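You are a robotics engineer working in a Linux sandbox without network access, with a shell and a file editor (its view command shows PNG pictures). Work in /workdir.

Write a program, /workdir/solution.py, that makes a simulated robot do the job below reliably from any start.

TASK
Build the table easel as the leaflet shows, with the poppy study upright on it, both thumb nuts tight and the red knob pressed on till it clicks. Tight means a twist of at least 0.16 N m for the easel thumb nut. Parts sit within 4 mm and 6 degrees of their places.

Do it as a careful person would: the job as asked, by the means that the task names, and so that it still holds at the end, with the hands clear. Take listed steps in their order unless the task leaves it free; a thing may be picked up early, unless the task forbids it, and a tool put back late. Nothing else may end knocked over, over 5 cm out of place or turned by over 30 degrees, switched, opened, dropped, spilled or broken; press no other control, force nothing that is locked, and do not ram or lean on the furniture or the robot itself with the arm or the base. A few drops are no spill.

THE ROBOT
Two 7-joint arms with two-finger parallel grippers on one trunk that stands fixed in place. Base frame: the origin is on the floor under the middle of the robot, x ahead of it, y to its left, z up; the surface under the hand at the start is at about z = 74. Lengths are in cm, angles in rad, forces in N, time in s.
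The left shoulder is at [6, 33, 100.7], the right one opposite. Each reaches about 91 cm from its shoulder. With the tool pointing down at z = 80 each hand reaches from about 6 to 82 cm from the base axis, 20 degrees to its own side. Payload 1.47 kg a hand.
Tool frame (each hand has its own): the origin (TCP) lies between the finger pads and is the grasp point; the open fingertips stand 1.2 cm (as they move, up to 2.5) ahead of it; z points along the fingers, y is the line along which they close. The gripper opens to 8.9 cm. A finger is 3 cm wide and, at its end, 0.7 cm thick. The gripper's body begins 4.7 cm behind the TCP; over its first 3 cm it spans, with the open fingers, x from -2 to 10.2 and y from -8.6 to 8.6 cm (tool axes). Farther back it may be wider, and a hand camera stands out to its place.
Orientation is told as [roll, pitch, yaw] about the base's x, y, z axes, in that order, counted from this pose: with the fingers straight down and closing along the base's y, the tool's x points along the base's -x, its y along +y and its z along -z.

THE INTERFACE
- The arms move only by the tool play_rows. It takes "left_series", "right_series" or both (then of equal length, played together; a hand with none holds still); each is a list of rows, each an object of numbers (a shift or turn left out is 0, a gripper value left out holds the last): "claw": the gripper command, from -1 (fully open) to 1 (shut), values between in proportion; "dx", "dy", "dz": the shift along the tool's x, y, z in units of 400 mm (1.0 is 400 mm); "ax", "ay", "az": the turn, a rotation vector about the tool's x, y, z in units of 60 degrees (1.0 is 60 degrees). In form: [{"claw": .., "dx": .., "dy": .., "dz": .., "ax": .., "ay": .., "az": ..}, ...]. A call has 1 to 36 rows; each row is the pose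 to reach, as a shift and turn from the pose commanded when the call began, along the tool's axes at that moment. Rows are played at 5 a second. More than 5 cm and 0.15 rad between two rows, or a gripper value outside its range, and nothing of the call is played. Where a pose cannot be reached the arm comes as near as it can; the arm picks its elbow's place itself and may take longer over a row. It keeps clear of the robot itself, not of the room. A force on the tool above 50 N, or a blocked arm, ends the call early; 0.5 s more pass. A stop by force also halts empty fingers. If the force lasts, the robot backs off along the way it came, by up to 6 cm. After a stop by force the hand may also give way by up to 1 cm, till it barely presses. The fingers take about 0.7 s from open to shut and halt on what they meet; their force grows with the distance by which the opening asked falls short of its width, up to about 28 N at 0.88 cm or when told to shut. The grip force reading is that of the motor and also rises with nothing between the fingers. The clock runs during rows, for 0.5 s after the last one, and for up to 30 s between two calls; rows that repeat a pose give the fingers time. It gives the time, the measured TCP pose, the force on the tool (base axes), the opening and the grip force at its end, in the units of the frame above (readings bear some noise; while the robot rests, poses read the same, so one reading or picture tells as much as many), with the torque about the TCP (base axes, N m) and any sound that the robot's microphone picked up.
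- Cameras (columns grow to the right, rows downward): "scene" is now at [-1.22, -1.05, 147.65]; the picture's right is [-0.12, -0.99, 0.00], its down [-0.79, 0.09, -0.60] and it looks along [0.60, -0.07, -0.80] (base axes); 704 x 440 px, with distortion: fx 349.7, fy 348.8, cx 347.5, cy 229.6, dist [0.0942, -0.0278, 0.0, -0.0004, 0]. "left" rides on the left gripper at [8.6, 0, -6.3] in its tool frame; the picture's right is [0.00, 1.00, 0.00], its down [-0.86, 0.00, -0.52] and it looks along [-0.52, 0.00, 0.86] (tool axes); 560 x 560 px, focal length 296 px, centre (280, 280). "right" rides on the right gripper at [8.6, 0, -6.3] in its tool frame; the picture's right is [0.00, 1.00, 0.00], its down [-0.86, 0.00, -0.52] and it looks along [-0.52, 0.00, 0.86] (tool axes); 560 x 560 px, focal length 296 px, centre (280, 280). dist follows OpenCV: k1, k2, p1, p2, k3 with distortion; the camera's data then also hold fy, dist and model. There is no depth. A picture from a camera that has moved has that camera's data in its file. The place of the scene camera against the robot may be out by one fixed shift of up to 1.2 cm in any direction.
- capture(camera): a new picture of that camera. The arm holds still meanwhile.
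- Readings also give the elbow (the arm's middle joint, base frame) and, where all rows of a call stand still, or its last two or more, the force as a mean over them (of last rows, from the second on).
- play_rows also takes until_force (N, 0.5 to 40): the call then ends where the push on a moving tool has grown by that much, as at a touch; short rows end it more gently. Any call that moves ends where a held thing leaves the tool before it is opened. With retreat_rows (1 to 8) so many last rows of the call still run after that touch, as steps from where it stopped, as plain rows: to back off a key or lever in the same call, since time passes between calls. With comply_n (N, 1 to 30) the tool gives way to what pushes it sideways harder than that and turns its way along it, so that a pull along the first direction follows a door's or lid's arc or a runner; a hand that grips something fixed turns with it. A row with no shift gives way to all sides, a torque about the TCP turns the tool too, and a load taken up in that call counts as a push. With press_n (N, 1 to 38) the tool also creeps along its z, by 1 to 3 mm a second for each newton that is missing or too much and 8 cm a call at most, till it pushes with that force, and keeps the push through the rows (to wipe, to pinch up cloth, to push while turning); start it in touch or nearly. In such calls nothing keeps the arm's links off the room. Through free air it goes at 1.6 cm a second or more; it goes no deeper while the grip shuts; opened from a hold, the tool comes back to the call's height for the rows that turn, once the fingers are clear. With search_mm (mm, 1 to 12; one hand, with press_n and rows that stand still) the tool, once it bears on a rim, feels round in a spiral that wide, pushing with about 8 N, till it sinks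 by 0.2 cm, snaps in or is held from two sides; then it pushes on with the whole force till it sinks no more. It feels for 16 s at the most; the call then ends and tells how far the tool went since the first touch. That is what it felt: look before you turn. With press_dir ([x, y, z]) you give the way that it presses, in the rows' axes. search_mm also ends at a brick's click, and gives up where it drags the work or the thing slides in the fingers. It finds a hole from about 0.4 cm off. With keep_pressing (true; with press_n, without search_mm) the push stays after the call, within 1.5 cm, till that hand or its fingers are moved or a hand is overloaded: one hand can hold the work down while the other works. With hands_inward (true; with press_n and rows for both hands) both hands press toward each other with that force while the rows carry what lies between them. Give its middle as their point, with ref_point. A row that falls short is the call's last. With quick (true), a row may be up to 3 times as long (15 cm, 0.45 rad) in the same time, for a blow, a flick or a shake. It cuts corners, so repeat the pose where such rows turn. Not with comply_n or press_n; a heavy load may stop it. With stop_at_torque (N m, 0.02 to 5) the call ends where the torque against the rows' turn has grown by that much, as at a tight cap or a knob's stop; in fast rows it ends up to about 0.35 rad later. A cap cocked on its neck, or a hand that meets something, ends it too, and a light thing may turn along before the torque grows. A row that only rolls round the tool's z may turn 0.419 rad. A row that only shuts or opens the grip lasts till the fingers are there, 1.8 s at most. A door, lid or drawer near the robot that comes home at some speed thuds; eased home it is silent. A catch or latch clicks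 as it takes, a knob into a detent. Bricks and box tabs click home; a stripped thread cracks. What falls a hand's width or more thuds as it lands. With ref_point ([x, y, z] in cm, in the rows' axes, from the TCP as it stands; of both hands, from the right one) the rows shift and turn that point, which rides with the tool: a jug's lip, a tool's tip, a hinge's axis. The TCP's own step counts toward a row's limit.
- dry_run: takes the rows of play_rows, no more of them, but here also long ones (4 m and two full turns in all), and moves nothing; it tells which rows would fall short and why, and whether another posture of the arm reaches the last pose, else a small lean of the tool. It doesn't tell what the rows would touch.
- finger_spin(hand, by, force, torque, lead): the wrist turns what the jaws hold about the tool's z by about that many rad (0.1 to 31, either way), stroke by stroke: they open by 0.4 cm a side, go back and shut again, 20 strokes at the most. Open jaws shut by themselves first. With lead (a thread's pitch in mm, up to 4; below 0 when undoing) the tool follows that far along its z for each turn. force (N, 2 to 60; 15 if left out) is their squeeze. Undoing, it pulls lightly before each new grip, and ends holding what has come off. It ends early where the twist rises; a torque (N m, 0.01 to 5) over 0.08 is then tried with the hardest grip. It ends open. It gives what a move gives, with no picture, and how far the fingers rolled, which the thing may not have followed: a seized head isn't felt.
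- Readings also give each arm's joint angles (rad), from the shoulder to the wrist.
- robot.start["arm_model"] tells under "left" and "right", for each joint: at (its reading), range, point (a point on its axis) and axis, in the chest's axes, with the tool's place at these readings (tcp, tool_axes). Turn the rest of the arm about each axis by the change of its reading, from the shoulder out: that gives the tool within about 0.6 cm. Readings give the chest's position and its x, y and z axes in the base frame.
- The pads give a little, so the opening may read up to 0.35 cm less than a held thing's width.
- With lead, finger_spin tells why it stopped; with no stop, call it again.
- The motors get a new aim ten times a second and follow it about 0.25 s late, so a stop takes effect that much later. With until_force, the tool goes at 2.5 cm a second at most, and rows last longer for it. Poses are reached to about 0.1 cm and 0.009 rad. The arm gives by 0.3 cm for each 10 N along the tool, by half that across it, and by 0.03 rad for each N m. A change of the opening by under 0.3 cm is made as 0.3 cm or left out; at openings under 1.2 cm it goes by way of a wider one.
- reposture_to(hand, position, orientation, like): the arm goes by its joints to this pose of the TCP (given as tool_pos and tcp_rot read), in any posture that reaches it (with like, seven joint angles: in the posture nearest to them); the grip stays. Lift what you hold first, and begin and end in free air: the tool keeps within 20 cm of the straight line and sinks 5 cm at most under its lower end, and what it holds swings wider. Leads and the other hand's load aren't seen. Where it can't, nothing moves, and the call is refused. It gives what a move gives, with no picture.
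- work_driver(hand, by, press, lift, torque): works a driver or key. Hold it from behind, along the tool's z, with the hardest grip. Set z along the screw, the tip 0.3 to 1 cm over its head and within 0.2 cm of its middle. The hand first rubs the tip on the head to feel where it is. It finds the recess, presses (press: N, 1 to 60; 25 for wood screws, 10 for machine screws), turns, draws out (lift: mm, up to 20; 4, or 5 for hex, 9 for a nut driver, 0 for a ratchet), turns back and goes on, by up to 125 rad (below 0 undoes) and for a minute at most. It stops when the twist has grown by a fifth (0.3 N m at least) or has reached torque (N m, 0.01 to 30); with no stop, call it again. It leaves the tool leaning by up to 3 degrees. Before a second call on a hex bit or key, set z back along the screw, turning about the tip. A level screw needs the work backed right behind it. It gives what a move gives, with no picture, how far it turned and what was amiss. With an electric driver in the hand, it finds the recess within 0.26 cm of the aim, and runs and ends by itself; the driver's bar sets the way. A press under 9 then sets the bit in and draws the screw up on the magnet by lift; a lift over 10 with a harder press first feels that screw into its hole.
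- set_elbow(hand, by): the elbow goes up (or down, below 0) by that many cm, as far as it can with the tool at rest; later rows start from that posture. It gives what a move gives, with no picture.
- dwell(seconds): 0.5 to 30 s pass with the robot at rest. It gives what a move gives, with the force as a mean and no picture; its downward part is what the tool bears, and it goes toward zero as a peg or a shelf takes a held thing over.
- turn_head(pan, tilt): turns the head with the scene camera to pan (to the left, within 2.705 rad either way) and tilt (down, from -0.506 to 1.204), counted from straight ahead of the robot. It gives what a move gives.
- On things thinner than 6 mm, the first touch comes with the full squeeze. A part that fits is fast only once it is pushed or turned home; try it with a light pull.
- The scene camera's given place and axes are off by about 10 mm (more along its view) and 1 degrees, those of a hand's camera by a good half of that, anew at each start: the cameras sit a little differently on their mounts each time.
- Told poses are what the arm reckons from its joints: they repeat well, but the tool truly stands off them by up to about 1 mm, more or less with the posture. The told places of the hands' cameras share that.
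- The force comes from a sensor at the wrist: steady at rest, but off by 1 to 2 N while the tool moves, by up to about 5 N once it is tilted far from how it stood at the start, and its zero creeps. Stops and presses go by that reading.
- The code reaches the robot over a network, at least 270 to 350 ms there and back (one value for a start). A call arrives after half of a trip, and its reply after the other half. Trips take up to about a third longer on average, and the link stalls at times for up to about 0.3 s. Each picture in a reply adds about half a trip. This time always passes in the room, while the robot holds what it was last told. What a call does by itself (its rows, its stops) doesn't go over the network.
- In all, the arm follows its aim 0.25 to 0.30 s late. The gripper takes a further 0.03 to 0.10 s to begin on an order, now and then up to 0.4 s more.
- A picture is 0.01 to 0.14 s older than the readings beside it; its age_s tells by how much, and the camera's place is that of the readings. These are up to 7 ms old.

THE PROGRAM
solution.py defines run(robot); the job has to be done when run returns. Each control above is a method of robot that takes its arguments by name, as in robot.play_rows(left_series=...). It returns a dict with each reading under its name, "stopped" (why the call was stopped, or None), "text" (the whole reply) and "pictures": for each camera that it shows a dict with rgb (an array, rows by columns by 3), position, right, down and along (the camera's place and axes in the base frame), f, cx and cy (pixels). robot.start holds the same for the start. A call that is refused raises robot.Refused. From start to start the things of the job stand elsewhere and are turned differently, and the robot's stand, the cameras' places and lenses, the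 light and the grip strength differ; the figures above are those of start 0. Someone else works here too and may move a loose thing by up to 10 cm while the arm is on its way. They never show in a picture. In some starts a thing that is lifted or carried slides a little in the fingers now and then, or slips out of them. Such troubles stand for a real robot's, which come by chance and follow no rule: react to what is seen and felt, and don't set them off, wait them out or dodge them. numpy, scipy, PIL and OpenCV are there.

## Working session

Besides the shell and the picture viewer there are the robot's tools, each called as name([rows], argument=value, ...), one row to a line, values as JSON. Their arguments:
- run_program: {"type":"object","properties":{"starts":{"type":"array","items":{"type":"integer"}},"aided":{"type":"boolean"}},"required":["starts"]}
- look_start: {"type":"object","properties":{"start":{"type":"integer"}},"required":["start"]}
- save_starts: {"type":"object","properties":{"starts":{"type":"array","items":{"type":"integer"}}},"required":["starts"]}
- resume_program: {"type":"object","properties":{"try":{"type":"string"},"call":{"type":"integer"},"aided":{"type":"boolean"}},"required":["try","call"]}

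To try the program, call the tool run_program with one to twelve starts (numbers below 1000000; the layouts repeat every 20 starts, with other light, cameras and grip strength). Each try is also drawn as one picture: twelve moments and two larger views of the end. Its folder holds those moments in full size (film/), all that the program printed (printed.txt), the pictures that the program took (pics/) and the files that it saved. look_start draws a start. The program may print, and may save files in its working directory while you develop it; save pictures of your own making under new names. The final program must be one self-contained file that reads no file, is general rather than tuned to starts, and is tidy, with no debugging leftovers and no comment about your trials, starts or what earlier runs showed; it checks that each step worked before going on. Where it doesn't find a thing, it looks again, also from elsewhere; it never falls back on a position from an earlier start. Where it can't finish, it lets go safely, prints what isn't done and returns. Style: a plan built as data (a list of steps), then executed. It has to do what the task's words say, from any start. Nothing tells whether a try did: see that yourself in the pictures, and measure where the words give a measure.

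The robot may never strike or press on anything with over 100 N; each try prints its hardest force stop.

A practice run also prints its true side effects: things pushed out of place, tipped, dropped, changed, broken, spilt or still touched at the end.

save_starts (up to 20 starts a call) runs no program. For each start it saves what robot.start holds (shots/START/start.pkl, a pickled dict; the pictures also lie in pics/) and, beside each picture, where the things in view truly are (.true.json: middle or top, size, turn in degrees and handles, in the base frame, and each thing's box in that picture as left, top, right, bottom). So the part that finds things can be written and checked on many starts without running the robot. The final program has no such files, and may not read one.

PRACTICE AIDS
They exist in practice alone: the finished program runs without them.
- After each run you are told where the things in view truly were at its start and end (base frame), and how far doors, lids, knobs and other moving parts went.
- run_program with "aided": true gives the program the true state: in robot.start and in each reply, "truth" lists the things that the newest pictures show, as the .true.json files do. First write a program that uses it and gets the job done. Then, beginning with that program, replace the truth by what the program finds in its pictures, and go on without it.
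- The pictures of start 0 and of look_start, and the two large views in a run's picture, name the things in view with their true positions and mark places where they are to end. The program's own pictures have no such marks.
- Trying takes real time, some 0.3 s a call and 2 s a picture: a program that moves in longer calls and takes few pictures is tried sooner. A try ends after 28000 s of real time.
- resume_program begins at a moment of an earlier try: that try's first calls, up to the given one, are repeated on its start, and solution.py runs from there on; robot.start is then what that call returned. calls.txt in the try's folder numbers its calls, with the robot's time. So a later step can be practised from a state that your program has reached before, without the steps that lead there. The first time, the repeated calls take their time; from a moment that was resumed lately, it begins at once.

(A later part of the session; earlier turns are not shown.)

```bash
cd /workdir; sed -n 1262,1345p runs/023_start100/dbg.txt | cut -c1-210; ls runs/023_start100 | head -50
```

```text
 562 1017.2 pushed 0.590 of 0.600
 563 1019.1    left play_rows None force [ 1.3 -2.3 -1.1] opening 2.400
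 563 1019.1 pushed 1.900 of 1.900
 564 1021.9    left play_rows None force [ 0.9 -2.2  2.2] opening 2.400
 564 1021.9 pushed 2.550 of 2.800
 564 1021.9 left -0.152
 565 1023.2    left play_rows None force [ 1.1 -2.2 -1.1] opening 3.800
 566 1024.9    left play_rows None force [ 1.  -2.1 -1. ] opening 3.800
 567 1026.4    left play_rows None force [ 0.9 -2.3 -0.9] opening 8.880
 569 1026.4 measured [[base [194 123] 0.860]] 1.000 #271
 569 1026.4 measured [[rail [163 195] 0.910] [base [194 122] 0.980]] 1.000 #272
 569 1026.4 seated cross rail [ 0.06  -0.039 -0.077 -0.008  0.001 -0.004] share 0.909 0.500 True
 569 1026.4 STATE cross rail
 569 1026.4 ==== STEP right washer
 569 1026.4 grasp washer right 0 0.940 [ 41.966 -24.131  77.834]
 570 1031.2    right reposture_to None force [ 0.6 -0.2 -0.3] opening 8.880
 571 1031.2 measured [[washer [44] 0.860]] 1.000 #273
 571 1031.2 off by [0.139 0.000]
 572 1033.3    right play_rows None force [ 0.3 -0.1 -0.5] opening 2.750
 573 1036.3    right play_rows None force [ 0.3 -0.5 -0.1] opening 2.750
 574 1036.3 still there 60 1.000 #274
 575 1038.2    right play_rows None force [ 0.5 -0.4  0. ] opening 2.000
 576 1039.8    right play_rows None force [ 0.5 -0.2 -0.7] opening 2.000
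 576 1039.8 INJECT drop washer lift [ 41.844 -24.252  81.977]
 577 1041.1    right play_rows None force [ 0.4 -0.2 -0.4] opening 3.000
 577 1041.1 TROUBLE the washer slipped out of the fingers
 578 1043.0    right play_rows None force [ 0.5 -0.2 -0.4] opening 0.000
 579 1044.7    right play_rows None force [ 0.4 -0.2 -0.5] opening 8.880
 581 1044.7 measured [[base [194 0] 0.990]] 1.000 #275
 584 1049.5    right reposture_to None force [-0.3 -0.9  0.1] opening 8.880
 585 1052.0    right reposture_to None force [-0.2 -0.4  0.2] opening 8.880
 587 1056.2    right reposture_to None force [-0.5 -0.5  0. ] opening 8.880
 588 1059.7    right reposture_to None force [ 0.7 -0.3 -0.2] opening 8.880
 590 1065.5    right reposture_to None force [ 0.2 -0.3  0.3] opening 8.880
 591 1065.5       washer [ 41.883 -24.333  75.534] [-0.001  0.001  1.   ] True 0.400 0.893 0.500 140 1.133
 591 1065.5       washer [ 68.377 -60.906  74.   ] [ 0. -0.  1.] True 0.646 0.077 0.500 12 0.464
 591 1065.5       washer [ 85.511 -60.898  74.   ] [ 0. -0.  1.] True 0.502 0.035 0.500 8 0.336
 591 1065.5       washer [ 63.973 -61.781  74.   ] [-0.  0.  1.] True 0.453 0.050 0.500 12 0.322
 591 1065.5       washer [ 41.881 -24.336  75.689] [-0.001  0.001  1.   ] True 0.400 0.911 0.500 135 1.151
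 591 1065.5 found again: washer [ 41.881 -24.336  75.539] [-0.001  0.001  1.   ] True
 591 1065.5 measured [[base [186 0 106 101 81] 0.850]] 1.000 #276
 591 1065.5 measured [[stand [47 0 98 65 97] 0.840]] 1.000 #277
 591 1065.5 measured [[study [19 0 70 9 53] 0.950]] 1.000 #278
 591 1065.5 measured [[tray [74 297 135 147 146] 0.840]] 1.000 #279
 591 1065.5 measured [[washer [0 42 27 26 26] 0.970]] 1.000 #280
 591 1065.5 measured [[clamp [40 0 0 0 0] 0.930]] 1.000 #281
 591 1065.5 measured [[pot [0 0 6 53 0] 0.800]] 1.000 #282
 591 1065.5 measured [[beaker [64 34 72 71 36] 0.820]] 1.000 #283
 591 1065.5 measured [[knob [30 0 0 0 21] 0.690]] 1.000 #284
 591 1065.5 measured [[knob [30 0 0 0 21] 0.690]] 3.000 #285
 591 1065.5 measured [[knob [29 0 0 0 22] 0.690]] 9.000 #286
 591 1065.5 measured [[nut [0 53 28 25 29] 0.970]] 1.000 #287
 591 1065.5 TROUBLE no hand reaches the place
 593 1065.5 measured [[base [193 86] 0.840]] 1.000 #288
 593 1065.5 rehearsed [51.5 -1.   0. ] 5.700 [0.7 0.7 0.7 0.7 0.6 0.3 0.  1.2 0.8]
 593 1065.5 rehearsed [56.5  -4.   -0.15] 5.900 [0.8 0.7 0.8 0.7 0.5 0.3 0.  1.2 0.8]
 593 1065.5 rehearsed [56.5  -1.    0.15] 5.600 [0.7 0.7 0.7 0.7 0.5 0.3 0.  1.2 0.8]
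 593 1065.5 rehearsed [49.   -1.   -0.15] 5.700 [0.7 0.7 0.7 0.7 0.5 0.3 0.  1.3 0.8]
 593 1065.5 base track 0.176 [[57.693 -2.293 -0.026] [56.5   -1.     0.15 ]]
 594 1075.4    left reposture_to None force [ 1.  -2.1 -1.2] opening 8.880
 595 1077.2    left reposture_to None force [ 1.1 -2.4 -0.9] opening 8.880
 595 1077.2 grasp base right 6 0.060 [48.035 -6.459 78.046]
 596 1079.1    right play_rows None force [ 0.  -0.3  0. ] opening 5.080
 597 1081.5    right reposture_to None force [ 0.1 -0.3 -0.1] opening 5.080
 598 1083.8    right play_rows None force [ 0.3 -0.3  0. ] opening 8.850
 599 1083.8 measured [[base [192] 1.000]] 1.000 #289
 599 1083.8 off by [0.146 0.002]
 600 1085.9    right play_rows None force [ 0.2 -0.1  0. ] opening 5.050
 601 1088.8    right play_rows None force [ 0.3 -0.3  0.1] opening 5.050
 602 1088.8 still there 194 0.937 #290
 603 1090.9    right play_rows None force [ 0.9 -1.2  0.3] opening 2.800
 603 1090.9 drag 16 of 16
 604 1095.4    right play_rows None force [ 1.1 -3.8  2.1] opening 2.950
 605 1097.1    right play_rows None force [ 0.5 -0.2 -0.1] opening 5.120
 606 1099.1    right play_rows None force [ 0.5 -0.2 -0.3] opening 5.120
 607 1100.4    right play_rows None force [ 0.4 -0.2  0.1] opening 5.120
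 608 1102.0    right play_rows None force [ 0.5 -0.2  0.1] opening 8.880
 609 1102.0 measured [[base [182] 0.550]] 1.000 #291
 609 1102.0 measured [[base [191] 0.950]] 3.000 #292
 612 1106.7    right reposture_to None force [ 0.5 -0.2  0.3] opening 8.880
 613 1110.0    left reposture_to None force [ 1.4 -2.7 -1.4] opening 8.880
 615 1114.2    left reposture_to None force [ 1.  -2.5 -1.1] opening 8.880
 617 1119.6    left reposture_to None force [ 1.  -1.4 -1.1] opening 8.880
 618 1119.6       base [57.452 -2.156 74.016] [ 0.001 -0.002  1.   ] True 0.383 0.679 0.500 1050 0.909
calls.txt
dbg.txt
film
film.png
log.pkl
pics
printed.txt
show.pkl
solution.py
state_base.pkl
state_brush_beaker.pkl
state_cross_rail.pkl
state_ledge.pkl
state_left_brace.pkl
state_left_pin.pkl
state_left_thumb_nut.pkl
state_left_upright.pkl
state_left_washer.pkl
state_mast.pkl
state_poppy_study.pkl
state_red_knob.pkl
state_right_brace.pkl
state_right_pin.pkl
state_right_thumb_nut.pkl
state_right_upright.pkl
state_right_washer.pkl
state_stock.pkl
state_top_clamp.pkl
state_water_pot.pkl
```

```bash
cd /workdir; cat > r6.py <<'E'
from rp import *
VERB[0]=0
R=Replay('023_start100'); B=R.state('cross_rail'); sc=B.scene
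step=[s for s in PLAN if s.name=='right washer'][0]; kind=KINDS['washer']
print('site',B.site,'base',sc.base.T[:3,3],yaw_of(sc.base.T))
def chk():
    ws=[t for t in sc.loose() if t.kind is kind]
    f=B.seatings(step,B.wishes(kind,SPARE),sc.base.T,sc.boxes(ws[:1]))
    print(len(f),[(s.arm.side,round(s.cost,2)) for s in f[:4]])
chk()
th=[t for t in sc.loose() if t.kind is kind and t.T[1,3]>-26][0]; th.guess=None
views=[R.view(n) for n in R.captures(582,591)]
print(sc.find(th,views,True,0.67)); chk()
for t in sc.known(): 
    if t.guess: t.before=t.T
sc.review(views,[th]); chk()
for t in sc.known(): print(t.kind.name, gap(t.before,t.T), t.T[:3,3].round(2))
E
python3 r6.py
```

```text
site [59.   -4.   -0.15] base [58.994 -3.616 73.982] -0.20188446008787245
31 [('right', np.float64(0.82)), ('right', np.float64(0.82)), ('right', np.float64(0.82)), ('right', np.float64(0.83))]
True
31 [('right', np.float64(0.91)), ('right', np.float64(0.91)), ('right', np.float64(0.91)), ('right', np.float64(0.91))]
0 []
base (np.float64(0.14224029721364562), np.float64(0.005878672089812206)) [59.12 -3.63 74.04]
leaflet (np.float64(0.0), np.float64(0.0)) [81.36 -8.7  74.03]
stand (np.float64(0.09342911684993822), np.float64(0.005579634302265319)) [ 60.57 -36.26  74.01]
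study (np.float64(0.08207986686522023), np.float64(0.020396734577879116)) [ 60.56 -36.29  74.64]
tray (np.float64(0.16298125300500751), np.float64(0.005019257826139935)) [ 42.29 -22.26  74.12]
pin (np.float64(0.13238610130507644), np.float64(0.0058786720898122025)) [52.16 -0.19 80.42]
pin (np.float64(0.13947404217505985), np.float64(0.0058786720898122)) [66.93 -2.97 80.46]
washer (np.float64(0.0), np.float64(0.0)) [ 41.88 -24.34  75.54]
washer (np.float64(0.0981984166484782), np.float64(6.27687737881308e-05)) [ 41.15 -27.91  75.55]
ledge (np.float64(0.13664244030861789), np.float64(0.005878672089812204)) [59.36 -2.71 80.74]
rail (np.float64(0.1522750190111782), np.float64(0.005878672089812206)) [59.59 -1.66 92.06]
upright (np.float64(0.14411941712511184), np.float64(0.005878672089812204)) [66.88 -3.18 74.87]
upright (np.float64(0.13453375020439393), np.float64(0.005878672089812215)) [52.17 -0.13 74.84]
mast (np.float64(0.1382981112113996), np.float64(0.005878672089812205)) [59.51 -1.66 74.9 ]
clamp (np.float64(0.18299532765659515), np.float64(0.017104322705694175)) [82.67 20.39 73.99]
brace (np.float64(0.13989927035138397), np.float64(0.005878672089812201)) [67.43 -0.4  74.86]
brace (np.float64(0.13376971249364114), np.float64(0.005878672089812202)) [52.75  2.62 74.86]
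pot (np.float64(0.12551518124208), np.float64(0.0018016407910241327)) [ 61.44 -51.52  74.01]
beaker (np.float64(0.10740517422944432), np.float64(0.0007737269154392809)) [ 51.09 -14.13  74.03]
knob (np.float64(0.12951707019867895), np.float64(0.0006954447918012946)) [44.29 10.57 74.  ]
nut (np.float64(0.10886232435902926), np.float64(0.00022176351762122465)) [ 47.9  -35.72  74.05]
nut (np.float64(0.0), np.float64(0.0)) [52.81 26.98 73.97]
```

```bash
cd /workdir; cat >> r6.py <<'E'
grip=kind.grips[0]; base=sc.base.T
seat = base @ step.seat @ pose(min(step.beyond, 0) * np.array(step.way))
tools=np.array([seat@T for T in kind.turns])@grip.T
hand = hand_boxes(grip.width + 2 * grip.play) + hand_boxes(grip.width)[:4]
way=base[:3,:3]@step.approach
for t in sc.known():
    g=hand.gaps(along(tools[:3],way,[0,0.5,1]),t.shape.hull.at(t.T),1.3)
    if g.min()<1.3: print(t.kind.name,g.round(2))
print(base.round(4))
E
python3 r6.py | tail -8; cat src/b_shapes.py | head -75; cat src/c_hand.py
```

```text
nut (np.float64(0.10886232435902926), np.float64(0.00022176351762122465)) [ 47.9  -35.72  74.05]
nut (np.float64(0.0), np.float64(0.0)) [52.81 26.98 73.97]
rail [0.32 1.3  1.3  0.32 1.3  1.3  0.32 1.3  1.3 ]
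upright [0.64 1.01 1.3  0.57 1.01 1.3  0.56 1.01 1.3 ]
[[ 0.98   0.201  0.001 59.123]
 [-0.201  0.98   0.003 -3.628]
 [ 0.    -0.003  1.    74.04 ]
 [ 0.     0.     0.     1.   ]]
# ---------------------------------------------------------------------------- shapes

def spread(n):
    """n numbers in 0..1 such that those under any limit lie evenly along the list."""
    return (np.arange(n) * 0.61803398875 + 0.3) % 1


class Shape:
    """What a thing looks like (edge points, round flanks) and the room that it takes (boxes)."""
    SPACING = 0.12

    def __init__(self):
        self.edges = np.zeros((0, 14))    # point, tangent, the two faces' normals, rank, spacing
        self.flanks = []
        self.marks = []
        self.hull = Boxes()
        self.core = Boxes()

    @property
    def body(self):
        """The hull without pegs and studs."""
        volume = self.hull.half.prod(1)
        return self.hull[volume > 0.03 * volume.max()]

    def mark(self, look, normal, *points):
        """Points that have a telling look from the side of the normal."""
        self.marks.append((look, np.array(points, float), normal))
        return self

    def _add(self, points, tangents, normal_a, normal_b, spacing):
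        n = len(points)
        columns = [np.broadcast_to(v, (n, 3)) for v in (points, tangents, normal_a, normal_b)]
        self.edges = np.vstack([self.edges, np.column_stack(columns + [spread(n), [spacing] * n])])
        return self

    def line(self, a, b, normal_a, normal_b):
        a, b = np.asarray(a, float), np.asarray(b, float)
        length = np.linalg.norm(b - a)
        inset = min(0.12, length / 3) / length
        shares = np.linspace(inset, 1 - inset, max(1, int(length / self.SPACING) - 1))
        return self._add(a + shares[:, None] * (b - a), unit(b - a), normal_a, normal_b,
                         self.SPACING)

    def ring(self, middle, axis, radius, hole=False, faces=((1, 0), (0, 1))):
        """A round edge; faces gives its two faces' normals as (along the axis, outward)."""
        n = max(24, int(2 * PI * radius / self.SPACING))
        a = (np.arange(n)[:, None] + 0.5) * 2 * PI / n
        u = unit(np.cross(axis, X if abs(axis[0]) < 0.5 else Y))
        out = np.cos(a) * u + np.sin(a) * np.cross(axis, u)
        normals = [unit(s * axis + r * out) for s, r in (((1, 0), (1, 0)) if hole else faces)]
        return self._add(middle + radius * out, np.cross(axis, out), *normals, 2 * PI * radius / n)

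    def window(self, x, y, z, half_x, half_y, side=1):
        """The rim of an oblong hole in a level face."""
        c = [(x + i * half_x, y + j * half_y, z) for i, j in ((-1, -1), (1, -1), (1, 1), (-1, 1))]
        for k in range(4):
            self.line(c[k - 1], c[k], side * Z, np.cross(Z, unit(np.subtract(c[k], c[k - 1]))))
        return self

    def prism(self, outline, axis, lo, hi, ends=(True, True)):
        """A counter-clockwise outline, drawn out along x (outline in y, z) or z (in x, y)."""
        u, v, w = (Y, Z, X) if axis == "x" else (X, Y, Z)
        corners = np.array([a * u + b * v for a, b in outline])
        sides = np.roll(corners, -1, 0) - corners
        normals = unit(np.cross(sides, w))
        for k, corner in enumerate(corners):
            for level, face in itertools.compress(((lo, -w), (hi, w)), ends):
                self.line(corner + level * w, corner + sides[k] + level * w, normals[k], face)
            if np.cross(normals[k - 1], normals[k]) @ w > 0.55:
                self.line(corner + lo * w, corner + hi * w, normals[k - 1], normals[k])
        return self

    def solid(self, lo, hi):
        self.hull += Boxes.of((lo, hi))
        self.core += Boxes.of((lo, hi)).grown(-0.03)
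# ---------------------------------------------------------------------------- the gripper

DOWN = np.diag([-1.0, 1.0, -1.0])
CAMERA = shift(8.62, 0, -6.28) @ turn(Y, -0.5439) @ turn(Z, PI / 2)
WIDE_OPEN = 8.9
TIP_CORNER = 1.35
DRIFT = (0.08, 0.003)    # how far a tool truly stands off its told pose, in cm and rad


def finger_reach(opening):
    """How far the fingertips stand ahead of the TCP; they swing on 5.5 cm links."""
    return np.sqrt(5.5 ** 2 - (opening / 2 - 0.904) ** 2) - 2.954


def hand_boxes(opening):
    """The gripper in its tool frame: fingertips, pads, knuckles, body, and last the camera."""
    tip, pad = finger_reach(opening), opening / 2
    fingers = [((-wide, side * pad, tip - root), (wide, side * (pad + thick), tip - end))
               for wide, thick, root, end in ((TIP_CORNER, 0.65, 0.3, 0), (1.6, 0.65, 1.3, 0.3),
                                              (1.6, 1.25, 3.7, 1.3), (1.3, 2.2, 5.0, 3.7))
               for side in (-1, 1)]
    links = 6 + 0.3 * opening
    return Boxes.of(*fingers, ((-1.3, -links, -9.5), (1.3, -pad, tip - 5)),
                    ((-1.3, pad, -9.5), (1.3, links, tip - 5)),
                    ((-2.1, -4, -7.7), (2.1, 4, -4.7)), ((-3.8, -5, -15), (3.8, 5, -7.7)),
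                    ((-5.8, -3, -11.7), (-3.3, 3, -8)), ((-4.2, -4.2, -29), (4.2, 4.2, -15)),
                    ((3.5, -0.7, -12.5), (6.5, 0.7, -9.3)), ((6.5, -0.7, -10.5), (8.5, 0.7, -7.8)),
                    ((7.5, -1.5, -9.4), (11.0, 1.5, -5.8)))
```

```bash
cd /workdir; cat >> r6.py <<'E'
ws=[t for t in sc.loose() if t.kind is kind]
things=sc.boxes(ws[:1]); arm=B.arms[1]
tools=np.array([seat@T for T in kind.turns])@grip.T
print(tools[:,2,2].round(2))
room=sc.room()+B.trunk
print(hand.gaps(tools,room,0.2))
print(hand.gaps(along(tools, way, [0,.5,1]), things, 1.3).reshape(-1,3).round(2)[:16])
idx,q=arm.linkage.solve(tools[:16]); print(len(idx))
print(B.postures(arm,tools[:16],sc.room()+things,way)[1])
E
python3 r6.py | tail -28; cat src/e_arm.py | head -110
```

```text
nut (np.float64(0.0), np.float64(0.0)) [52.81 26.98 73.97]
rail [0.32 1.3  1.3  0.32 1.3  1.3  0.32 1.3  1.3 ]
upright [0.64 1.01 1.3  0.57 1.01 1.3  0.56 1.01 1.3 ]
[[ 0.98   0.201  0.001 59.123]
 [-0.201  0.98   0.003 -3.628]
 [ 0.    -0.003  1.    74.04 ]
 [ 0.     0.     0.     1.   ]]
[-1. -1. -1. -1. -1. -1. -1. -1. -1. -1. -1. -1. -1. -1. -1. -1.  1.  1.  1.  1.  1.  1.  1.  1.  1.  1.  1.  1.  1.  1.  1.  1.]
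[  0.2     0.2     0.2     0.2     0.2     0.2     0.2     0.2     0.2     0.2     0.2     0.2     0.2     0.2     0.2     0.2   -11.276 -11.28  -11.281 -11.28  -11.276 -11.28  -11.281 -11.28
 -11.276 -11.28  -11.281 -11.28  -11.276 -11.28  -11.281 -11.28 ]
[[0.32 1.01 1.3 ]
 [0.32 1.01 1.3 ]
 [0.32 1.01 1.3 ]
 [0.32 1.01 1.3 ]
 [0.11 1.01 1.3 ]
 [0.32 1.01 1.3 ]
 [0.32 1.01 1.3 ]
 [0.32 1.01 1.3 ]
 [0.32 1.01 1.3 ]
 [0.32 1.01 1.3 ]
 [0.32 1.01 1.3 ]
 [0.32 1.01 1.3 ]
 [0.11 1.01 1.3 ]
 [0.32 1.01 1.3 ]
 [0.32 1.01 1.3 ]
 [0.32 1.01 1.3 ]]
50
[inf inf inf inf inf inf inf inf inf inf inf inf inf inf inf inf]
# ---------------------------------------------------------------------------- the arms

class Trouble(Exception):
    """A step did not go as planned."""


class NoWay(Trouble):
    """No move could be planned."""


class Impasse(Exception):
    """A step went wrong in such a way that another attempt could do harm."""


class Linkage:
    """The kinematics of one arm, for many postures at once."""
    WRISTS = ((0.0, 1.3), (1.5, 1.0), (-1.5, 1.0), (0.0, -0.7))
    NATURAL = np.array([0.0, 0.0, 0.5, 0.0, 0.12, 0.0, 0.0])
    MARGIN = np.array([0.4, 0.4, 0.4, 0.7, 0.4, 0.4, 0.4])
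    LEVER = 25.0

    def __init__(self, start, side):
        model = start["arm_model"][side]
        chest = pose(start["chest position"], Rotation.from_matrix(
            np.transpose(start["chest axes"])).as_matrix())
        self.zero = np.array(model["at"], float)
        self.points = moved(chest, model["point"])
        self.axes = unit(model["axis"]) @ chest[:3, :3].T
        self.tool = chest @ pose(model["tcp"], Rotation.from_matrix(
            np.transpose(model["tool_axes"])).as_matrix())
        self.shoulder = self.points[0]
        self.low, self.high = np.transpose(model["range"]) + [[0.1], [-0.1]]
        self.low[1], self.low[3], self.high[3] = -0.8, 0.45, 3.0
        self.screws = np.zeros((7, 4, 4))
        self.screws[:, :3, :3] = np.cross(np.eye(3), self.axes[:, None])
        self.screws[:, :3, 3] = np.cross(self.points, self.axes)

    def forward(self, q):
        """Tool poses, and each joint's point and axis."""
        angle = (q - self.zero)[..., None, None]
        steps = (np.eye(4) + np.sin(angle) * self.screws
                 + (1 - np.cos(angle)) * (self.screws @ self.screws))
        for k in range(1, 7):
            steps[:, k] = steps[:, k - 1] @ steps[:, k]
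        turned = steps[..., :3, :3]
        return (steps[:, 6] @ self.tool, (turned @ self.points[..., None])[..., 0]
                + steps[..., :3, 3], (turned @ self.axes[..., None])[..., 0])

    def strain(self, q):
        """How awkward the postures are, and the slope of that."""
        over = np.maximum(q - self.high + self.MARGIN, 0) + np.minimum(q - self.low - 0.4, 0)
        flat = np.maximum(0.45 - abs(q[:, 5]), 0)
        slope = 2 * self.NATURAL * q + 8 * over
        slope[:, 5] -= 8 * flat * np.sign(q[:, 5])
        return (self.NATURAL * q ** 2 + 4 * over ** 2).sum(1) + 4 * flat ** 2, slope

    def follow(self, q, goals, rounds=8, relax=0.0):
        """Postures near q that reach the goals, and whether they do."""
        for k in range(rounds + 1):
            T, points, axes = self.forward(q)
            error = np.hstack([(goals[:, :3, 3] - T[:, :3, 3]) / self.LEVER, Rotation.from_matrix(
                goals[:, :3, :3] @ T[:, :3, :3].transpose(0, 2, 1)).as_rotvec()])
            if k == rounds:
                return q, np.linalg.norm(error, axis=1) < 0.004
            J = np.concatenate([np.cross(axes, T[:, None, :3, 3] - points) / self.LEVER, axes], 2)
            drift = -relax * self.strain(q)[1] * (k < rounds - 4)
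            error -= (drift[:, None] @ J)[:, 0]
            step = drift + (J @ np.linalg.solve(J.transpose(0, 2, 1) @ J + 5e-4 * np.eye(6),
                                                error[..., None]))[..., 0]
            q = q + step / np.maximum(abs(step).max(1, keepdims=True) / 0.45, 1)
            if relax and k < rounds // 3:
                q[:, 6] = wrapped(q[:, 6])
                q[:, :6] = np.clip(q[:, :6], self.low[:6], self.high[:6])
            else:
                q = np.clip(q, self.low, self.high)

    def solve(self, goals):
        """Easy postures for the goals: the goals' indices and the postures."""
        wrist = goals[:, :3, 3] - 22 * goals[:, :3, 2] - self.shoulder
        index = np.repeat(np.flatnonzero(np.linalg.norm(wrist, axis=1) < 74), len(self.WRISTS))
        q = np.tile([0, 0.1, 0, 1.5, 0, 0, 0], (len(index), 1))
        if not len(index):
            return index, q
        q[:, 0] = np.arctan2(wrist[index, 1], wrist[index, 0]) * np.sign(self.axes[0, 2])
        q[:, 4:6] = np.tile(self.WRISTS, (len(index) // len(self.WRISTS), 1))
        T, _, axes = self.forward(q)
        now, wanted = T[:, :3, 0], goals[index, :3, 0]
        q[:, 6] = np.arctan2((np.cross(now, wanted) * axes[:, 6]).sum(1), (now * wanted).sum(1))
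        q, reached = self.follow(q, goals[index], 30, relax=0.15)
        return index[reached], q[reached]

    def gaps(self, q, obstacles, enough=3.0):
        """The least gap between the links and the obstacles in each posture."""
        return self.links(q).clearance(obstacles, enough).reshape(-1, 4).min(1)

    def links(self, q):
        """Four boxes for each posture: upper arm, two parts of the forearm, wrist."""
        T, p, axes = self.forward(q)
        back = T[:, :3, 2]
        elbow_end = p[:, 3] + 0.45 * (p[:, 4] - p[:, 3])
        a = np.stack([p[:, 1], p[:, 3], elbow_end, p[:, 5]], 1)
        b = np.stack([p[:, 3], elbow_end, p[:, 5], T[:, :3, 3] - 24.7 * back], 1)
        along = unit(b - a)
        across = unit(np.cross(axes[:, [3, 3, 3, 5]], along))
        half = np.zeros(a.shape) + [[6.5, 8.5, 6.0], [6.0, 8.5, 5.0], [5.0, 5.5, 3.5], [4.6, 6.0, 4.2]]
        half[..., 2] += np.linalg.norm(b - a, axis=2) / 2
        return Boxes((a + b) / 2, np.stack([across, np.cross(along, across), along], 3), half)


class Arm:
```

```bash
cd /workdir; cat >> r6.py <<'E'
print('---')
for t in sc.known():
    g=arm.linkage.gaps(q,t.shape.hull.at(t.T))
    if not (g.min()>=3): print(t.kind.name,g.round(1)[:12])
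print(arm.linkage.gaps(q,sc.room())[:12])
q2,reached=arm.linkage.follow(q, along(tools[idx], way, [0.5])[:, 0], 5); print(reached)
print(way, along(tools[idx], way, [0.5])[0,0].round(3), tools[idx][0].round(3))
E
python3 r6.py | sed -n '/---/,$p'; cat src/a_math.py | sed -n 1,186p
```

```text
---
[3. 3. 3. 3. 3. 3. 3. 3. 3. 3. 3. 3.]
[ True  True  True  True  True  True  True  True  True  True  True  True  True  True  True  True  True  True  True  True  True  True  True  True  True  True  True  True  True  True  True  True  True
  True  True  True  True  True  True  True  True  True  True  True  True  True  True  True  True  True]
[0.003 0.013 4.   ] [[ 0.98  -0.201 -0.001 66.888]
 [-0.201 -0.98  -0.003 -3.1  ]
 [ 0.     0.003 -1.    98.128]
 [ 0.     0.     0.     1.   ]] [[ 0.98  -0.201 -0.001 66.887]
 [-0.201 -0.98  -0.003 -3.107]
 [ 0.     0.003 -1.    96.128]
 [ 0.     0.     0.     1.   ]]
"""Builds the table easel from its loose parts, in the order of the leaflet.

The hand cameras are calibrated on the easel base. Every part is found by its
colour and outline and then located by fitting its edges. A part is gripped in a way that suits
both its pick-up and its place, lined up with its place by sight, and pushed home by feel.
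Lengths are in cm, angles in rad, poses are 4 x 4 matrices in the robot's base frame.
"""
import collections
import contextlib
import functools
import itertools
from dataclasses import dataclass, field

import cv2
import numpy as np
from scipy import ndimage
from scipy.sparse.csgraph import dijkstra
from scipy.spatial.transform import Rotation

# ---------------------------------------------------------------------------- poses and boxes

X, Y, Z = np.eye(3)
SAME = np.eye(4)
PI = np.pi
TABLE = 74.0


def unit(v):
    v = np.asarray(v, float)
    return v / np.maximum(np.linalg.norm(v, axis=-1, keepdims=True), 1e-12)


def pose(position=(0, 0, 0), axes=None):
    T = np.eye(4)
    T[:3, 3] = position
    if axes is not None:
        T[:3, :3] = axes
    return T


def shift(x=0.0, y=0.0, z=0.0):
    return pose((x, y, z))


def turn(axis, angle):
    return pose(axes=cv2.Rodrigues(np.asarray(axis, float) * angle)[0])


def inv(T):
    return pose(-T[:3, :3].T @ T[:3, 3], T[:3, :3].T)


def moved(T, points):
    return np.asarray(points, float) @ T[:3, :3].T + T[:3, 3]


def from_twist(v):
    """The pose for a shift (first three numbers) and a rotation vector (last three)."""
    return pose(v[:3], cv2.Rodrigues(np.array(v[3:], float))[0])


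def to_twist(T):
    return np.r_[T[:3, 3], Rotation.from_matrix(T[:3, :3]).as_rotvec()]


def gap(A, B):
    """Distance and angle between two poses."""
    v = to_twist(inv(A) @ B)
    return np.linalg.norm(v[:3]), np.linalg.norm(v[3:])


def between(A, B, shares):
    v = to_twist(inv(A) @ B)
    return [A @ from_twist(v * s) for s in shares]


def yaw_of(T):
    return np.arctan2(T[1, 0], T[0, 0])


def along(T, way, shares):
    """The pose, or each of the poses, shifted by each share of a vector."""
    poses = np.repeat(np.asarray(T)[..., None, :, :], len(shares), -3)
    poses[..., :3, 3] += np.outer(shares, way)
    return poses


def aligned(T, other, axis):
    """The axes of T, turned just enough to share one of their own directions with the other pose."""
    a, b = T[:3, :3] @ axis, other[:3, :3] @ axis
    return turn(unit(np.cross(a, b)), np.arccos(np.clip(a @ b, -1, 1)))[:3, :3] @ T[:3, :3]


def wrapped(angle):
    return (angle + PI) % (2 * PI) - PI


class Boxes:
    """A set of oriented boxes: middles, axes (as columns) and half sizes."""

    def __init__(self, middle=(), axes=(), half=()):
        self.middle = np.reshape(np.asarray(middle, float), (-1, 3))
        self.axes = np.reshape(np.asarray(axes, float), (-1, 3, 3))
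        self.half = np.reshape(np.asarray(half, float), (-1, 3))

    @staticmethod
    def of(*corner_pairs):
        lo, hi = np.array(corner_pairs, float).transpose(1, 0, 2)
        return Boxes((lo + hi) / 2, [np.eye(3)] * len(lo), abs(hi - lo) / 2)

    @staticmethod
    def join(sets):
        sets = [Boxes()] + list(sets)
        return Boxes(*(np.concatenate([getattr(s, k) for s in sets])
                       for k in ("middle", "axes", "half")))

    def __len__(self):
        return len(self.middle)

    def __add__(self, other):
        return Boxes.join([self, other])

    def __getitem__(self, index):
        return Boxes(self.middle[index], self.axes[index], self.half[index])

    def at(self, T):
        """The boxes carried to one pose, or to each of several poses in turn."""
        T = np.reshape(T, (-1, 1, 4, 4))
        middle = (T[..., :3, :3] @ self.middle[..., None])[..., 0] + T[..., :3, 3]
        return Boxes(middle, T[..., :3, :3] @ self.axes, np.tile(self.half, (len(T), 1)))

    def grown(self, by):
        return Boxes(self.middle, self.axes, np.maximum(self.half + by, 0.01))

    def extent(self):
        return (abs(self.axes) @ self.half[..., None])[..., 0]

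    def corners(self):
        signs = np.array(list(itertools.product((-1, 1), repeat=3)))
        return self.middle[:, None] + (self.half[:, None] * signs) @ self.axes.transpose(0, 2, 1)

    def hide(self, points, eye):
        """Which of the points have a box between them and the eye."""
        if not len(self) or not len(points):
            return np.zeros(len(points), bool)
        start = ((eye - self.middle)[:, None] @ self.axes)
        way = (points - eye) @ self.axes
        way = np.where(abs(way) < 1e-9, 1e-9, way)
        a, b = (-self.half[:, None] - start) / way, (self.half[:, None] - start) / way
        enter, leave = np.minimum(a, b).max(2), np.maximum(a, b).min(2)
        return ((enter < leave) & (enter < 1) & (leave > 0)).any(0)

    def touch(self, others, within=0.0):
        return bool((self.clearance(others, within + 0.1) < within).any())

    def gaps(self, poses, others, enough=3.0):
        """The least gap to the others, with the boxes carried to each of the poses."""
        return self.at(poses).clearance(others, enough).reshape(-1, len(self)).min(1)

    def clearance(self, others, enough=3.0):
        """For each box its gap to the nearest of the others, by separating axes."""
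        result = np.full(len(self), float(enough))
        if not len(self) or not len(others):
            return result
        near = np.ones((len(self), len(others)), bool)
        mine, theirs = self.extent() + enough, others.extent()
        for k in range(3):
            near &= (abs(self.middle[:, k, None] - others.middle[:, k])
                     < mine[:, k, None] + theirs[:, k])
        i, j = np.nonzero(near)
        C = self.axes[i].transpose(0, 2, 1) @ others.axes[j]
        t = ((others.middle[j] - self.middle[i])[:, None] @ self.axes[i])[:, 0]
        a, b, A = self.half[i], others.half[j], abs(C)
        best = np.maximum((abs(t) - a - (A @ b[..., None])[..., 0]).max(1),
                          (abs(t[:, None] @ C)[:, 0] - b - (a[:, None] @ A)[:, 0]).max(1))
        for m, n in itertools.product(range(3), repeat=2):
            m1, m2, n1, n2 = (m + 1) % 3, (m + 2) % 3, (n + 1) % 3, (n + 2) % 3
            apart = (abs(t[:, m2] * C[:, m1, n] - t[:, m1] * C[:, m2, n])
                     - a[:, m1] * A[:, m2, n] - a[:, m2] * A[:, m1, n]
                     - b[:, n1] * A[:, m, n2] - b[:, n2] * A[:, m, n1])
            length = np.sqrt(np.maximum(1 - C[:, m, n] ** 2, 0))
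            best = np.maximum(best, np.where(length > 0.05, apart / (length + 1e-9), -np.inf))
        np.minimum.at(result, i, best)
        return result
```

```bash
cd /workdir; cat >> r6.py <<'E'
print('+++')
obs=sc.room()+things
qq=q
for share in (0,.5,1):
    if share: qq,reached=arm.linkage.follow(qq, along(tools[idx], way, [share])[:, 0], 5); print(reached.mean())
    print(share,arm.linkage.gaps(qq,obs)[:10], arm.linkage.strain(qq)[0][:5])
    for t in sc.known():
        g=arm.linkage.gaps(qq,t.shape.hull.at(t.T))
        if not (g.min()>=3): print(t.kind.name,g.round(1)[:12])
E
python3 r6.py | sed -n '/+++/,$p'
```

```text
+++
0 [3. 3. 3. 3. 3. 3. 3. 3. 3. 3.] [0.007 0.007 0.007 0.007 0.007]
1.0
0.5 [3. 3. 3. 3. 3. 3. 3. 3. 3. 3.] [0.104 0.104 0.104 0.105 0.105]
0.0
1 [3. 3. 3. 3. 3. 3. 3. 3. 3. 3.] [0.64 0.64 0.64 0.64 0.64]
```

```bash
cd /workdir; cat src/d_vision.py; sed -n 110,233p src/e_arm.py
```

```text
# ---------------------------------------------------------------------------- fitting edges

COLOURS = dict(    # lower and upper bounds on View.tint
    table=((-0.9, -0.06, -0.09), (0.5, 0.065, 0.11)),
    beech=((-0.45, 0.06, 0.05), (0.5, 0.3, 0.32)),
    walnut=((-2.0, 0.08, -0.15), (-0.28, 0.38, 0.22)),
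    brass=((-1.5, -0.15, 0.36), (1.0, 0.4, 3.0)),
    red=((-2.0, 0.45, -1.0), (1.0, 3.0, 0.03)),
    clay=((-3.0, 0.38, -0.05), (1.0, 1.2, 0.5)),
    green=((-3.0, -3.0, -0.3), (0.0, -0.16, 0.2)),
    white=((-1.5, -0.15, -1.0), (1.0, 0.1, -0.1)),
    poppy=((-2.0, 0.3, -1.0), (1.0, 3.0, 1.0)),
    dark=((-5.0, -1.0, -1.0), (-0.55, 1.0, 1.0)))


class Guess:
    """A pose, with what is expected of it: a home pose and the covariance of a twist from there."""

    def __init__(self, T=SAME, cm=0.1, rad=0.01):
        self.T = self.nominal = T
        self.doubt(cm, rad)

    def doubt(self, cm, rad, loose=1):
        """Opens the pose to a new fit. In the directions marked loose it is expected where it
        last was, in the others where it nominally belongs."""
        self.home = self.nominal @ from_twist(to_twist(inv(self.nominal) @ self.T) * loose)
        self.cov = np.diag(np.r_[np.ones(3) * cm, np.ones(3) * rad] ** 2)

    def settle(self, loose):
        """Takes it as having moved for good in the directions marked loose."""
        self.nominal = self.nominal @ from_twist(to_twist(inv(self.nominal) @ self.T) * loose)


def resolve(chain):
    """The product of a chain of poses and guesses, and the frame of each guess in it."""
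    T, frames = np.eye(4), []
    for link in chain:
        T = T @ (link.T if isinstance(link, Guess) else link)
        if isinstance(link, Guess):
            frames.append((link, T))
    return T, frames


class View:
    """One picture. The chain to its camera is the tool's told pose, its drift from there, and the
    camera's mount."""
    MIX = np.float32([[0.33, 0.45, 0.22], [1.3, -1.3, 0.0], [0.45, 0.45, -0.9]])

    def __init__(self, picture, chain, robot):
        self.rgb = np.asarray(picture["rgb"])[..., :3]
        self.chain, self.robot = chain, robot
        _, self.drift, self.mount = chain
        self.f = float(picture["f"])
        self.centre = np.array([picture["cx"], picture["cy"]], float) - 0.5
        self.size = np.array(self.rgb.shape[1::-1])
        mixed = cv2.transform(self.rgb.astype(np.float32), self.MIX)
        smooth = cv2.GaussianBlur(mixed, (0, 0), 0.6)
        smooth[..., 1:] = cv2.GaussianBlur(mixed[..., 1:], (0, 0), 1.0)
        light = cv2.blur(smooth[..., 0], (21, 21))[..., None] + 40
        self.slopes = [cv2.Scharr(smooth, cv2.CV_32F, *d) / (32 * light) for d in ((1, 0), (0, 1))]

    @property
    def T(self):
        return resolve(self.chain)[0]

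    def project(self, points):
        local = moved(inv(self.T), points)
        depth = np.maximum(local[..., 2:], 1e-3)
        return self.f * local[..., :2] / depth + self.centre, depth[..., 0]

    def contains(self, pixels, border=4):
        return ((pixels > border) & (pixels < self.size - 1 - border)).all(-1)

    def clear_of(self, boxes):
        """A mask of the pixels that none of the boxes covers."""
        mask = np.ones(self.rgb.shape[:2], np.uint8)
        for corners in moved(inv(self.T), boxes.corners()):
            a, b = corners[corners[:, 2] > 1, None], corners[corners[:, 2] <= 1]
            if len(a):
                cuts = a + (b - a) * (1 - a[..., 2:]) / (b - a)[..., 2:]
                points = np.vstack([a[:, 0], cuts.reshape(-1, 3)])
                pixels = self.f * points[:, :2] / points[:, 2:] + self.centre
                cv2.fillConvexPoly(mask, cv2.convexHull(np.int32(pixels.round())), 0)
        return mask

    def tint(self):
        """Log brightness, red over green and green over blue, against the table nearby."""
        logs = np.log(cv2.GaussianBlur(self.rgb.astype(np.float32), (0, 0), 0.8) + 8)
        tint = cv2.transform(logs, np.float32([[1 / 3] * 3, [1, -1, 0], [0, 1, -1]]))
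        coarse = tint[4::8, 4::8]
        top = 1 - self.clear_of(Boxes.of(((40, -56, TABLE - 1), (86, 40, TABLE))))
        sample = coarse[(top * self.clear_of(self.robot))[4::8, 4::8] & (coarse[..., 2] > 0.12) > 0]
        sample = sample[::1 + len(sample) // 600] if len(sample) else coarse[::3, ::3].reshape(-1, 3)
        kin = np.exp(-(((sample[:, None] - sample) / (0.25, 0.02, 0.03)) ** 2).sum(2) / 2)
        table = sample[kin.sum(1).argmax()]
        for width in (12, 7, 4):
            like = np.exp(-(((coarse - table) / (0.25, 0.025, 0.05)) ** 2).sum(2) / 2)
            table = ((cv2.GaussianBlur(like[..., None] * coarse, (0, 0), width) + 0.01 * table)
                     / (cv2.GaussianBlur(like, (0, 0), width)[..., None] + 0.01))
        return tint - cv2.resize(np.float32(table), tuple(self.size))

    def shows(self, colour):
        return cv2.inRange(self.tint, *COLOURS[colour]) // 255

    def bears(self, mark, pixels):
        """How far a mark holds for the pixels: they show a colour, or the first lies in a hole."""
        if mark.startswith("no "):
            return 1 - self.bears(mark[3:], pixels)
        columns, rows = np.int32(pixels.round()).T
        if mark == "hole":
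            light = self.tint[rows, columns, 0]
            return float(light[0] < light[1:].min() - 0.3)
        return self.shows(mark)[rows, columns].mean()

    def strength(self, pixels, normals, reach):
        """How clear an edge lies at each step along the normals, from -reach to reach."""
        steps = np.arange(-reach, reach + 1, dtype=np.float32)
        grid = pixels[:, None] + steps[:, None] * normals[:, None]
        along = (normals[:, ::-1] * (1, -1))[:, None]
        grids = [np.float32(grid + k * along) for k in (-1.3, 0, 1.3)]
        gx, gy = (sum(cv2.remap(s, g, None, cv2.INTER_LINEAR) for g in grids) / 3
                  for s in self.slopes)
        nx, ny = np.float32(normals.T)[:, :, None, None]
        across = np.linalg.norm(gx * nx + gy * ny, axis=2)
        return np.maximum(across - 0.5 * np.linalg.norm(gx * ny - gy * nx, axis=2), 0)


class Sighting:
    """The edges of one shape that a view should show, and where the picture has them."""
    STEP = 4.0      # pixels between the points
    SWELL = 0.25    # pixels by which a shape may look larger or smaller than it is
    FAINT = 0.02

    def __init__(self, view, shape, chain, blockers=None):
        self.view, self.shape, self.chain = view, shape, chain
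        self.blockers = Boxes() if blockers is None else blockers
        self.select()

    def select(self):
        T, eye = resolve(self.chain)[0], self.view.T[:3, 3]
        points, tangents = self.shape.outline(moved(inv(T), eye), self.STEP / self.view.f)
        pixels, depth = self.view.project(moved(T, points))
        keep = np.flatnonzero(self.view.contains(pixels) & (depth > 2))
        keep = keep[~self.blockers.hide(moved(T, points[keep]), eye)]
        self.points, self.tangents = points[keep], tangents[keep]
        self.miss = np.full(len(keep), np.inf)
        self.trust = np.zeros(len(keep))

    def __len__(self):
        return len(self.points)

    def linearise(self, free):
        """Pixels, edge normals, and how the edges move along those with the free guesses."""
        T, own = resolve(self.chain)
        C, others = resolve(self.view.chain)
        world = moved(T, self.points)
        local = moved(inv(C), world)
        flat = local[:, :2] / local[:, 2:]
        t = self.tangents @ T[:3, :3].T @ C[:3, :3]
        normals = unit(t[:, :2] - flat * t[:, 2:])[:, ::-1] * (1, -1)
        pull = np.column_stack([normals, -(normals * flat).sum(1)]) * self.view.f / local[:, 2:]
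        pull = pull @ C[:3, :3].T
        J = np.zeros((len(world), 6 * len(free)))
        for frames, sign in ((own, 1), (others, -1)):
            for guess, F in frames:
                if guess in free:
                    k = 6 * free.index(guess)
                    J[:, k:k + 3] += sign * pull @ F[:3, :3]
                    J[:, k + 3:k + 6] += sign * np.cross(world - F[:3, 3], pull) @ F[:3, :3]
        return self.view.f * flat + self.view.centre, normals, J

    def match(self, reach):
        """Takes for each point the clearest edge nearby."""
        pixels, normals, _ = self.linearise([])
        g = self.view.strength(pixels, normals, int(np.ceil(reach)) + 1)
        left, mid, right = g[:, :-2], g[:, 1:-1], g[:, 2:]
        steps = np.arange(mid.shape[1]) - mid.shape[1] // 2
        peak = (mid >= left) & (mid > right)
        offset = steps + peak * 0.5 * (right - left) / np.maximum(2 * mid - left - right, 1e-9)
        clear = peak * mid ** 2 / (mid ** 2 + self.FAINT ** 2)
        rows, best = np.arange(len(g)), (clear / (1 + (offset / reach * 1.5) ** 2)).argmax(1)
        self.found = pixels + offset[rows, best, None] * normals
        self.trust = clear[rows, best]
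        self.miss = offset[rows, best]

    def support(self):
        """The number of points that lie on an edge of the picture."""
        return float((np.minimum(self.trust / 0.4, 1) * (abs(self.miss) < 1.2)).sum())


def support(sightings, fewest=0):
    """The share of the expected edge points, or of so many, that the pictures bear out."""
    return sum(s.support() for s in sightings) / max(sum(map(len, sightings)), fewest, 12)


def in_view(sightings):
    """Whether enough of a shape lies in view to judge by."""
    return sum(len(s) for s in sightings) >= 25


def marked(sightings):
    """The share of the shapes' marks that look as they should."""
    verdicts = [0.5]
    for s in sightings:
        T, eye = resolve(s.chain)[0], s.view.T[:3, 3]
        for mark, points, normal in s.shape.marks:
            points = moved(T, points)
            pixels, _ = s.view.project(points)
            if (s.view.contains(pixels) & ~s.blockers.hide(points, eye)
                    & (unit(eye - points) @ T[:3, :3] @ normal > 0.2)).all():
                verdicts.append(s.view.bears(mark, pixels))
    return np.mean(verdicts)


def search(sightings, guess, cov):
    """Moves a guess to where the edges agree best, anywhere within the covariance."""
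    root = np.linalg.cholesky(cov + 1e-12 * np.eye(6))
    tables, slopes = [], []
    parts = [(s, *s.linearise([guess])) for s in sightings if len(s)]
    if not parts:
        return False
    swing = np.percentile(np.linalg.norm(np.vstack([p[3] for p in parts]) @ root, axis=1), 90)
    if swing < 0.8:
        return False
    reach = int(min(3 * swing + 2, 70))
    every = max(1, sum(len(p[0]) for p in parts) // 220)
    for s, pixels, normals, J in parts:
        g = s.view.strength(pixels[::every], normals[::every], reach)
        tables.append(g ** 2 / (g ** 2 + (1.5 * s.FAINT) ** 2))
        slopes.append(J[::every] @ root)
    table, slope = np.vstack(tables), np.float32(np.vstack(slopes))
    table = np.pad(table - ndimage.uniform_filter1d(table, 9) * 0.5, ((0, 0), (1, 1)))
    first = (np.arange(len(table)) * table.shape[1])[:, None]
    random = np.random.default_rng(0)
    tried, blur = np.vstack([np.zeros(6), random.normal(size=(2500, 6)) * 1.2]), min(swing / 4, 4)
    for _ in range(6):
        soft = ndimage.gaussian_filter1d(table, max(blur, 0.6)).ravel()
        at = np.clip(slope @ np.float32(tried.T) + reach + 1.5, 0, table.shape[1] - 1)
        score = soft[first + at.astype(np.int32)].mean(0)
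        score = score / max(score.max(), 1e-6) - 0.008 * (tried ** 2).sum(1)
        best = tried[np.argsort(-score)[:40]]
        stiffness = slope.T @ slope / len(slope) / max(blur, 0.5) ** 2 + 4 * np.eye(6)
        jitter = random.normal(size=(1000, 6)) @ np.linalg.inv(np.linalg.cholesky(stiffness))
        tried, blur = np.vstack([best, np.repeat(best, 25, 0) + 0.6 * jitter]), blur * 0.6
    guess.T = guess.T @ from_twist(root @ best[0])
    return True


def fit(sightings, free, rough=(), reaches=(3.5, 2.5, 1.8)):
    """Adjusts the free guesses so that the edges meet. Each (guess, covariance) in rough is
    searched for first."""
    prior = np.zeros((6 * len(free),) * 2)
    for k, g in enumerate(free):
        prior[6 * k:6 * k + 6, 6 * k:6 * k + 6] = np.linalg.inv(g.cov + 1e-12 * np.eye(6))
    for guess, cov in rough:
        touched = [s for s in sightings if any(link is guess for link in s.chain + s.view.chain)]
        if search(touched, guess, cov):
            for s in touched:
                s.select()
    sightings = [s for s in sightings if len(s)]
    H = prior
    for reach in reaches:
        for s in sightings:
            s.match(reach)
        for scale in (reach / 2, reach / 3, reach / 3):
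            away = np.concatenate([to_twist(inv(g.home) @ g.T) for g in free])
            H, b = prior.copy(), -prior @ away
            for s in sightings:
                pixels, normals, J = s.linearise(free)
                s.miss = ((s.found - pixels) * normals).sum(1)
                weight = 1.5 * s.trust / (1 + (s.miss / scale) ** 2) ** 2
                outward = pixels - pixels.mean(0)
                swell = (outward * normals).sum(1) / (np.sqrt(outward.var(0).sum()) + 1)
                terms = np.column_stack([J, swell, s.miss])
                M = terms.T @ (weight[:, None] * terms)
                M -= np.outer(M[-2], M[-2]) / (M[-2, -2] + 1 / s.SWELL ** 2)
                H += M[:-2, :-2]
                b += M[:-2, -1]
            for g, step in zip(free, np.linalg.solve(H, b).reshape(-1, 6)):
                g.T = g.T @ from_twist(step)
    cov = np.linalg.inv(H)
    for k, g in enumerate(free):
        g.home, g.cov = g.T, cov[6 * k:6 * k + 6, 6 * k:6 * k + 6]


class Arm:
    """One arm with its gripper and camera."""

    def __init__(self, robot, side):
        self.robot, self.side = robot, side
        self.linkage = Linkage(robot.start, side)
        self.load, self.grip = None, None
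        self.engaged = False    # whether it has brought its load to the easel and must stay there
        self.clicked = False    # whether its load has been heard to click into place
        self.read(robot.start)
        self.aim = self.tool
        told = robot.start["pictures"][side]
        axes = Rotation.from_matrix(np.transpose([told[key] for key in ("right", "down", "along")]))
        self.mount = Guess(inv(self.tool) @ pose(told["position"], axes.as_matrix()),
                           cm=(0.45, 0.45, 0.9), rad=0.01)

    def read(self, reply):
        self.reply = reply
        value = {key.removeprefix(self.side + "_"): v for key, v in reply.items()}
        self.tool = pose(value["tool_pos"],
                         Rotation.from_euler("xyz", value["tcp_rot"]).as_matrix() @ DOWN)
        self.chain = [self.tool]
        self.joints = np.array(value["joint angles"], float)
        self.opening = float(value["opening"])
        self.force = np.array(value["contact_force"], float)

    def command(self, name, **arguments):
        """Makes a call; tells whether it was taken."""
        try:
            self.read(getattr(self.robot, name)(**arguments))
        except self.robot.Refused as refusal:
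            LOG("refused", name, refusal)
            return False
        LOG("  ", self.side, name, self.reply["stopped"], "force", self.force, "opening", self.opening)
        self.clicked |= any(word in str(self.reply.get("heard")) for word in ("click", "snap"))
        if self.load and "left the tool" in (self.reply["stopped"] or ""):
            self.aim = self.tool
            raise Trouble(f"the {self.load.kind.name} slipped out of the fingers")
        return True

    def play(self, poses, opening=None, **options):
        """Plays the poses as rows; tells whether the last one was reached."""
        for first in range(0, len(poses), 36):
            rows = []
            for T in poses[first:first + 36]:
                twist = to_twist(inv(self.aim) @ T) / np.repeat([40, PI / 3], 3)
                rows.append(dict(zip(("dx", "dy", "dz", "ax", "ay", "az"), map(float, twist))))
                if opening is not None:
                    rows[-1]["claw"] = float(np.clip(1 - 2 * opening / WIDE_OPEN, -1, 1))
            if not self.command("play_rows", **{f"{self.side}_series": rows}, **options):
                raise Trouble(f"a move of the {self.side} arm was refused")
            distance, angle = gap(T, self.tool)
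            self.aim = self.tool if self.reply["stopped"] or distance > 0.17 or angle > 0.015 else T
            if self.reply["stopped"] or distance > 0.6 or angle > 0.04:
                return False
        return True

    def path(self, *goals, step=3.5, start=None):
        poses = [self.aim if start is None else start]
        for goal in goals:
            distance, angle = gap(poses[-1], goal)
            n = int(max(distance / step, angle / 0.11)) + 1
            poses += between(poses[-1], goal, np.arange(1, n + 1) / n)
        return poses[1:]

    def move(self, *goals, step=3.5, opening=None, **options):
        return self.play(self.path(*goals, step=step), opening, **options)

    def press(self, way, force, **options):
        """Lets the tool creep along a way till it presses with a force."""
        self.play([self.aim], press_n=force, press_dir=(way @ self.aim[:3, :3]).tolist(), **options)
        self.aim = self.tool

    def set_fingers(self, opening):
        if abs(opening - self.opening) > 0.25:
            self.play([self.aim], opening)

    def swing(self, q, goal=None):
        """Goes straight by the joints to a posture. The robot keeps to that way only where it is
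        near a straight line, so a wide swing is made in two halves. So is a refused one, unless it
        is short enough to be played as rows."""
        tools = self.linkage.forward(np.linspace(self.joints, q, 9))[0]
        goal = tools[-1] if goal is None else goal
        angles = Rotation.from_matrix(goal[:3, :3] @ DOWN).as_euler("xyz")
        bulge = tools[:, :3, 3] - np.linspace(tools[0, :3, 3], tools[-1, :3, 3], 9)
        wide = np.linalg.norm(bulge, axis=1).max() > 9
        if not wide and self.command("reposture_to", hand=self.side, position=goal[:3, 3].tolist(),
                                     orientation=angles.tolist(), like=q.tolist()):
            self.aim = goal
        elif wide or abs(q - self.joints).max() > 0.45:
            self.swing((self.joints + q) / 2)
            self.swing(q, goal)
        else:
            self.move(*tools[2:-1:2], goal)
        meant, taken = self.linkage.forward(np.array([q, self.joints]))[1]
        if (self.reply["stopped"] or gap(goal, self.tool)[0] > 1.0
                or np.linalg.norm(meant - taken, axis=1).max() > 8):
            self.aim = self.tool
            raise Trouble(f"the {self.side} arm was stopped or went astray")

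    def holds(self):
        """Whether the fingers are still as far apart as their load is wide."""
        return self.opening > self.grip.width - 0.5

    def hand(self, opening=None):
        """The gripper and what it holds, in the tool frame."""
        boxes = hand_boxes(self.opening if opening is None else opening)
        if self.load:
            boxes += self.load.shape.hull.at(self.load.local)
        return boxes

    def boxes(self):
        return self.linkage.links(self.joints[None]) + self.hand().at(self.tool)

    def capture(self, other):
        """A picture. The other arm may stand in it."""
        picture = self.robot.capture(camera=self.side)["pictures"][self.side]
        self.chain = [self.tool, Guess(SAME, *DRIFT)]
        robot = hand_boxes(self.opening)[:-3].grown(0.1).at(self.tool)
        robot += other.linkage.links(other.joints[None])
        robot += hand_boxes(other.opening).grown(0.15).at(other.tool)
        return View(picture, self.chain + [self.mount], robot)
```

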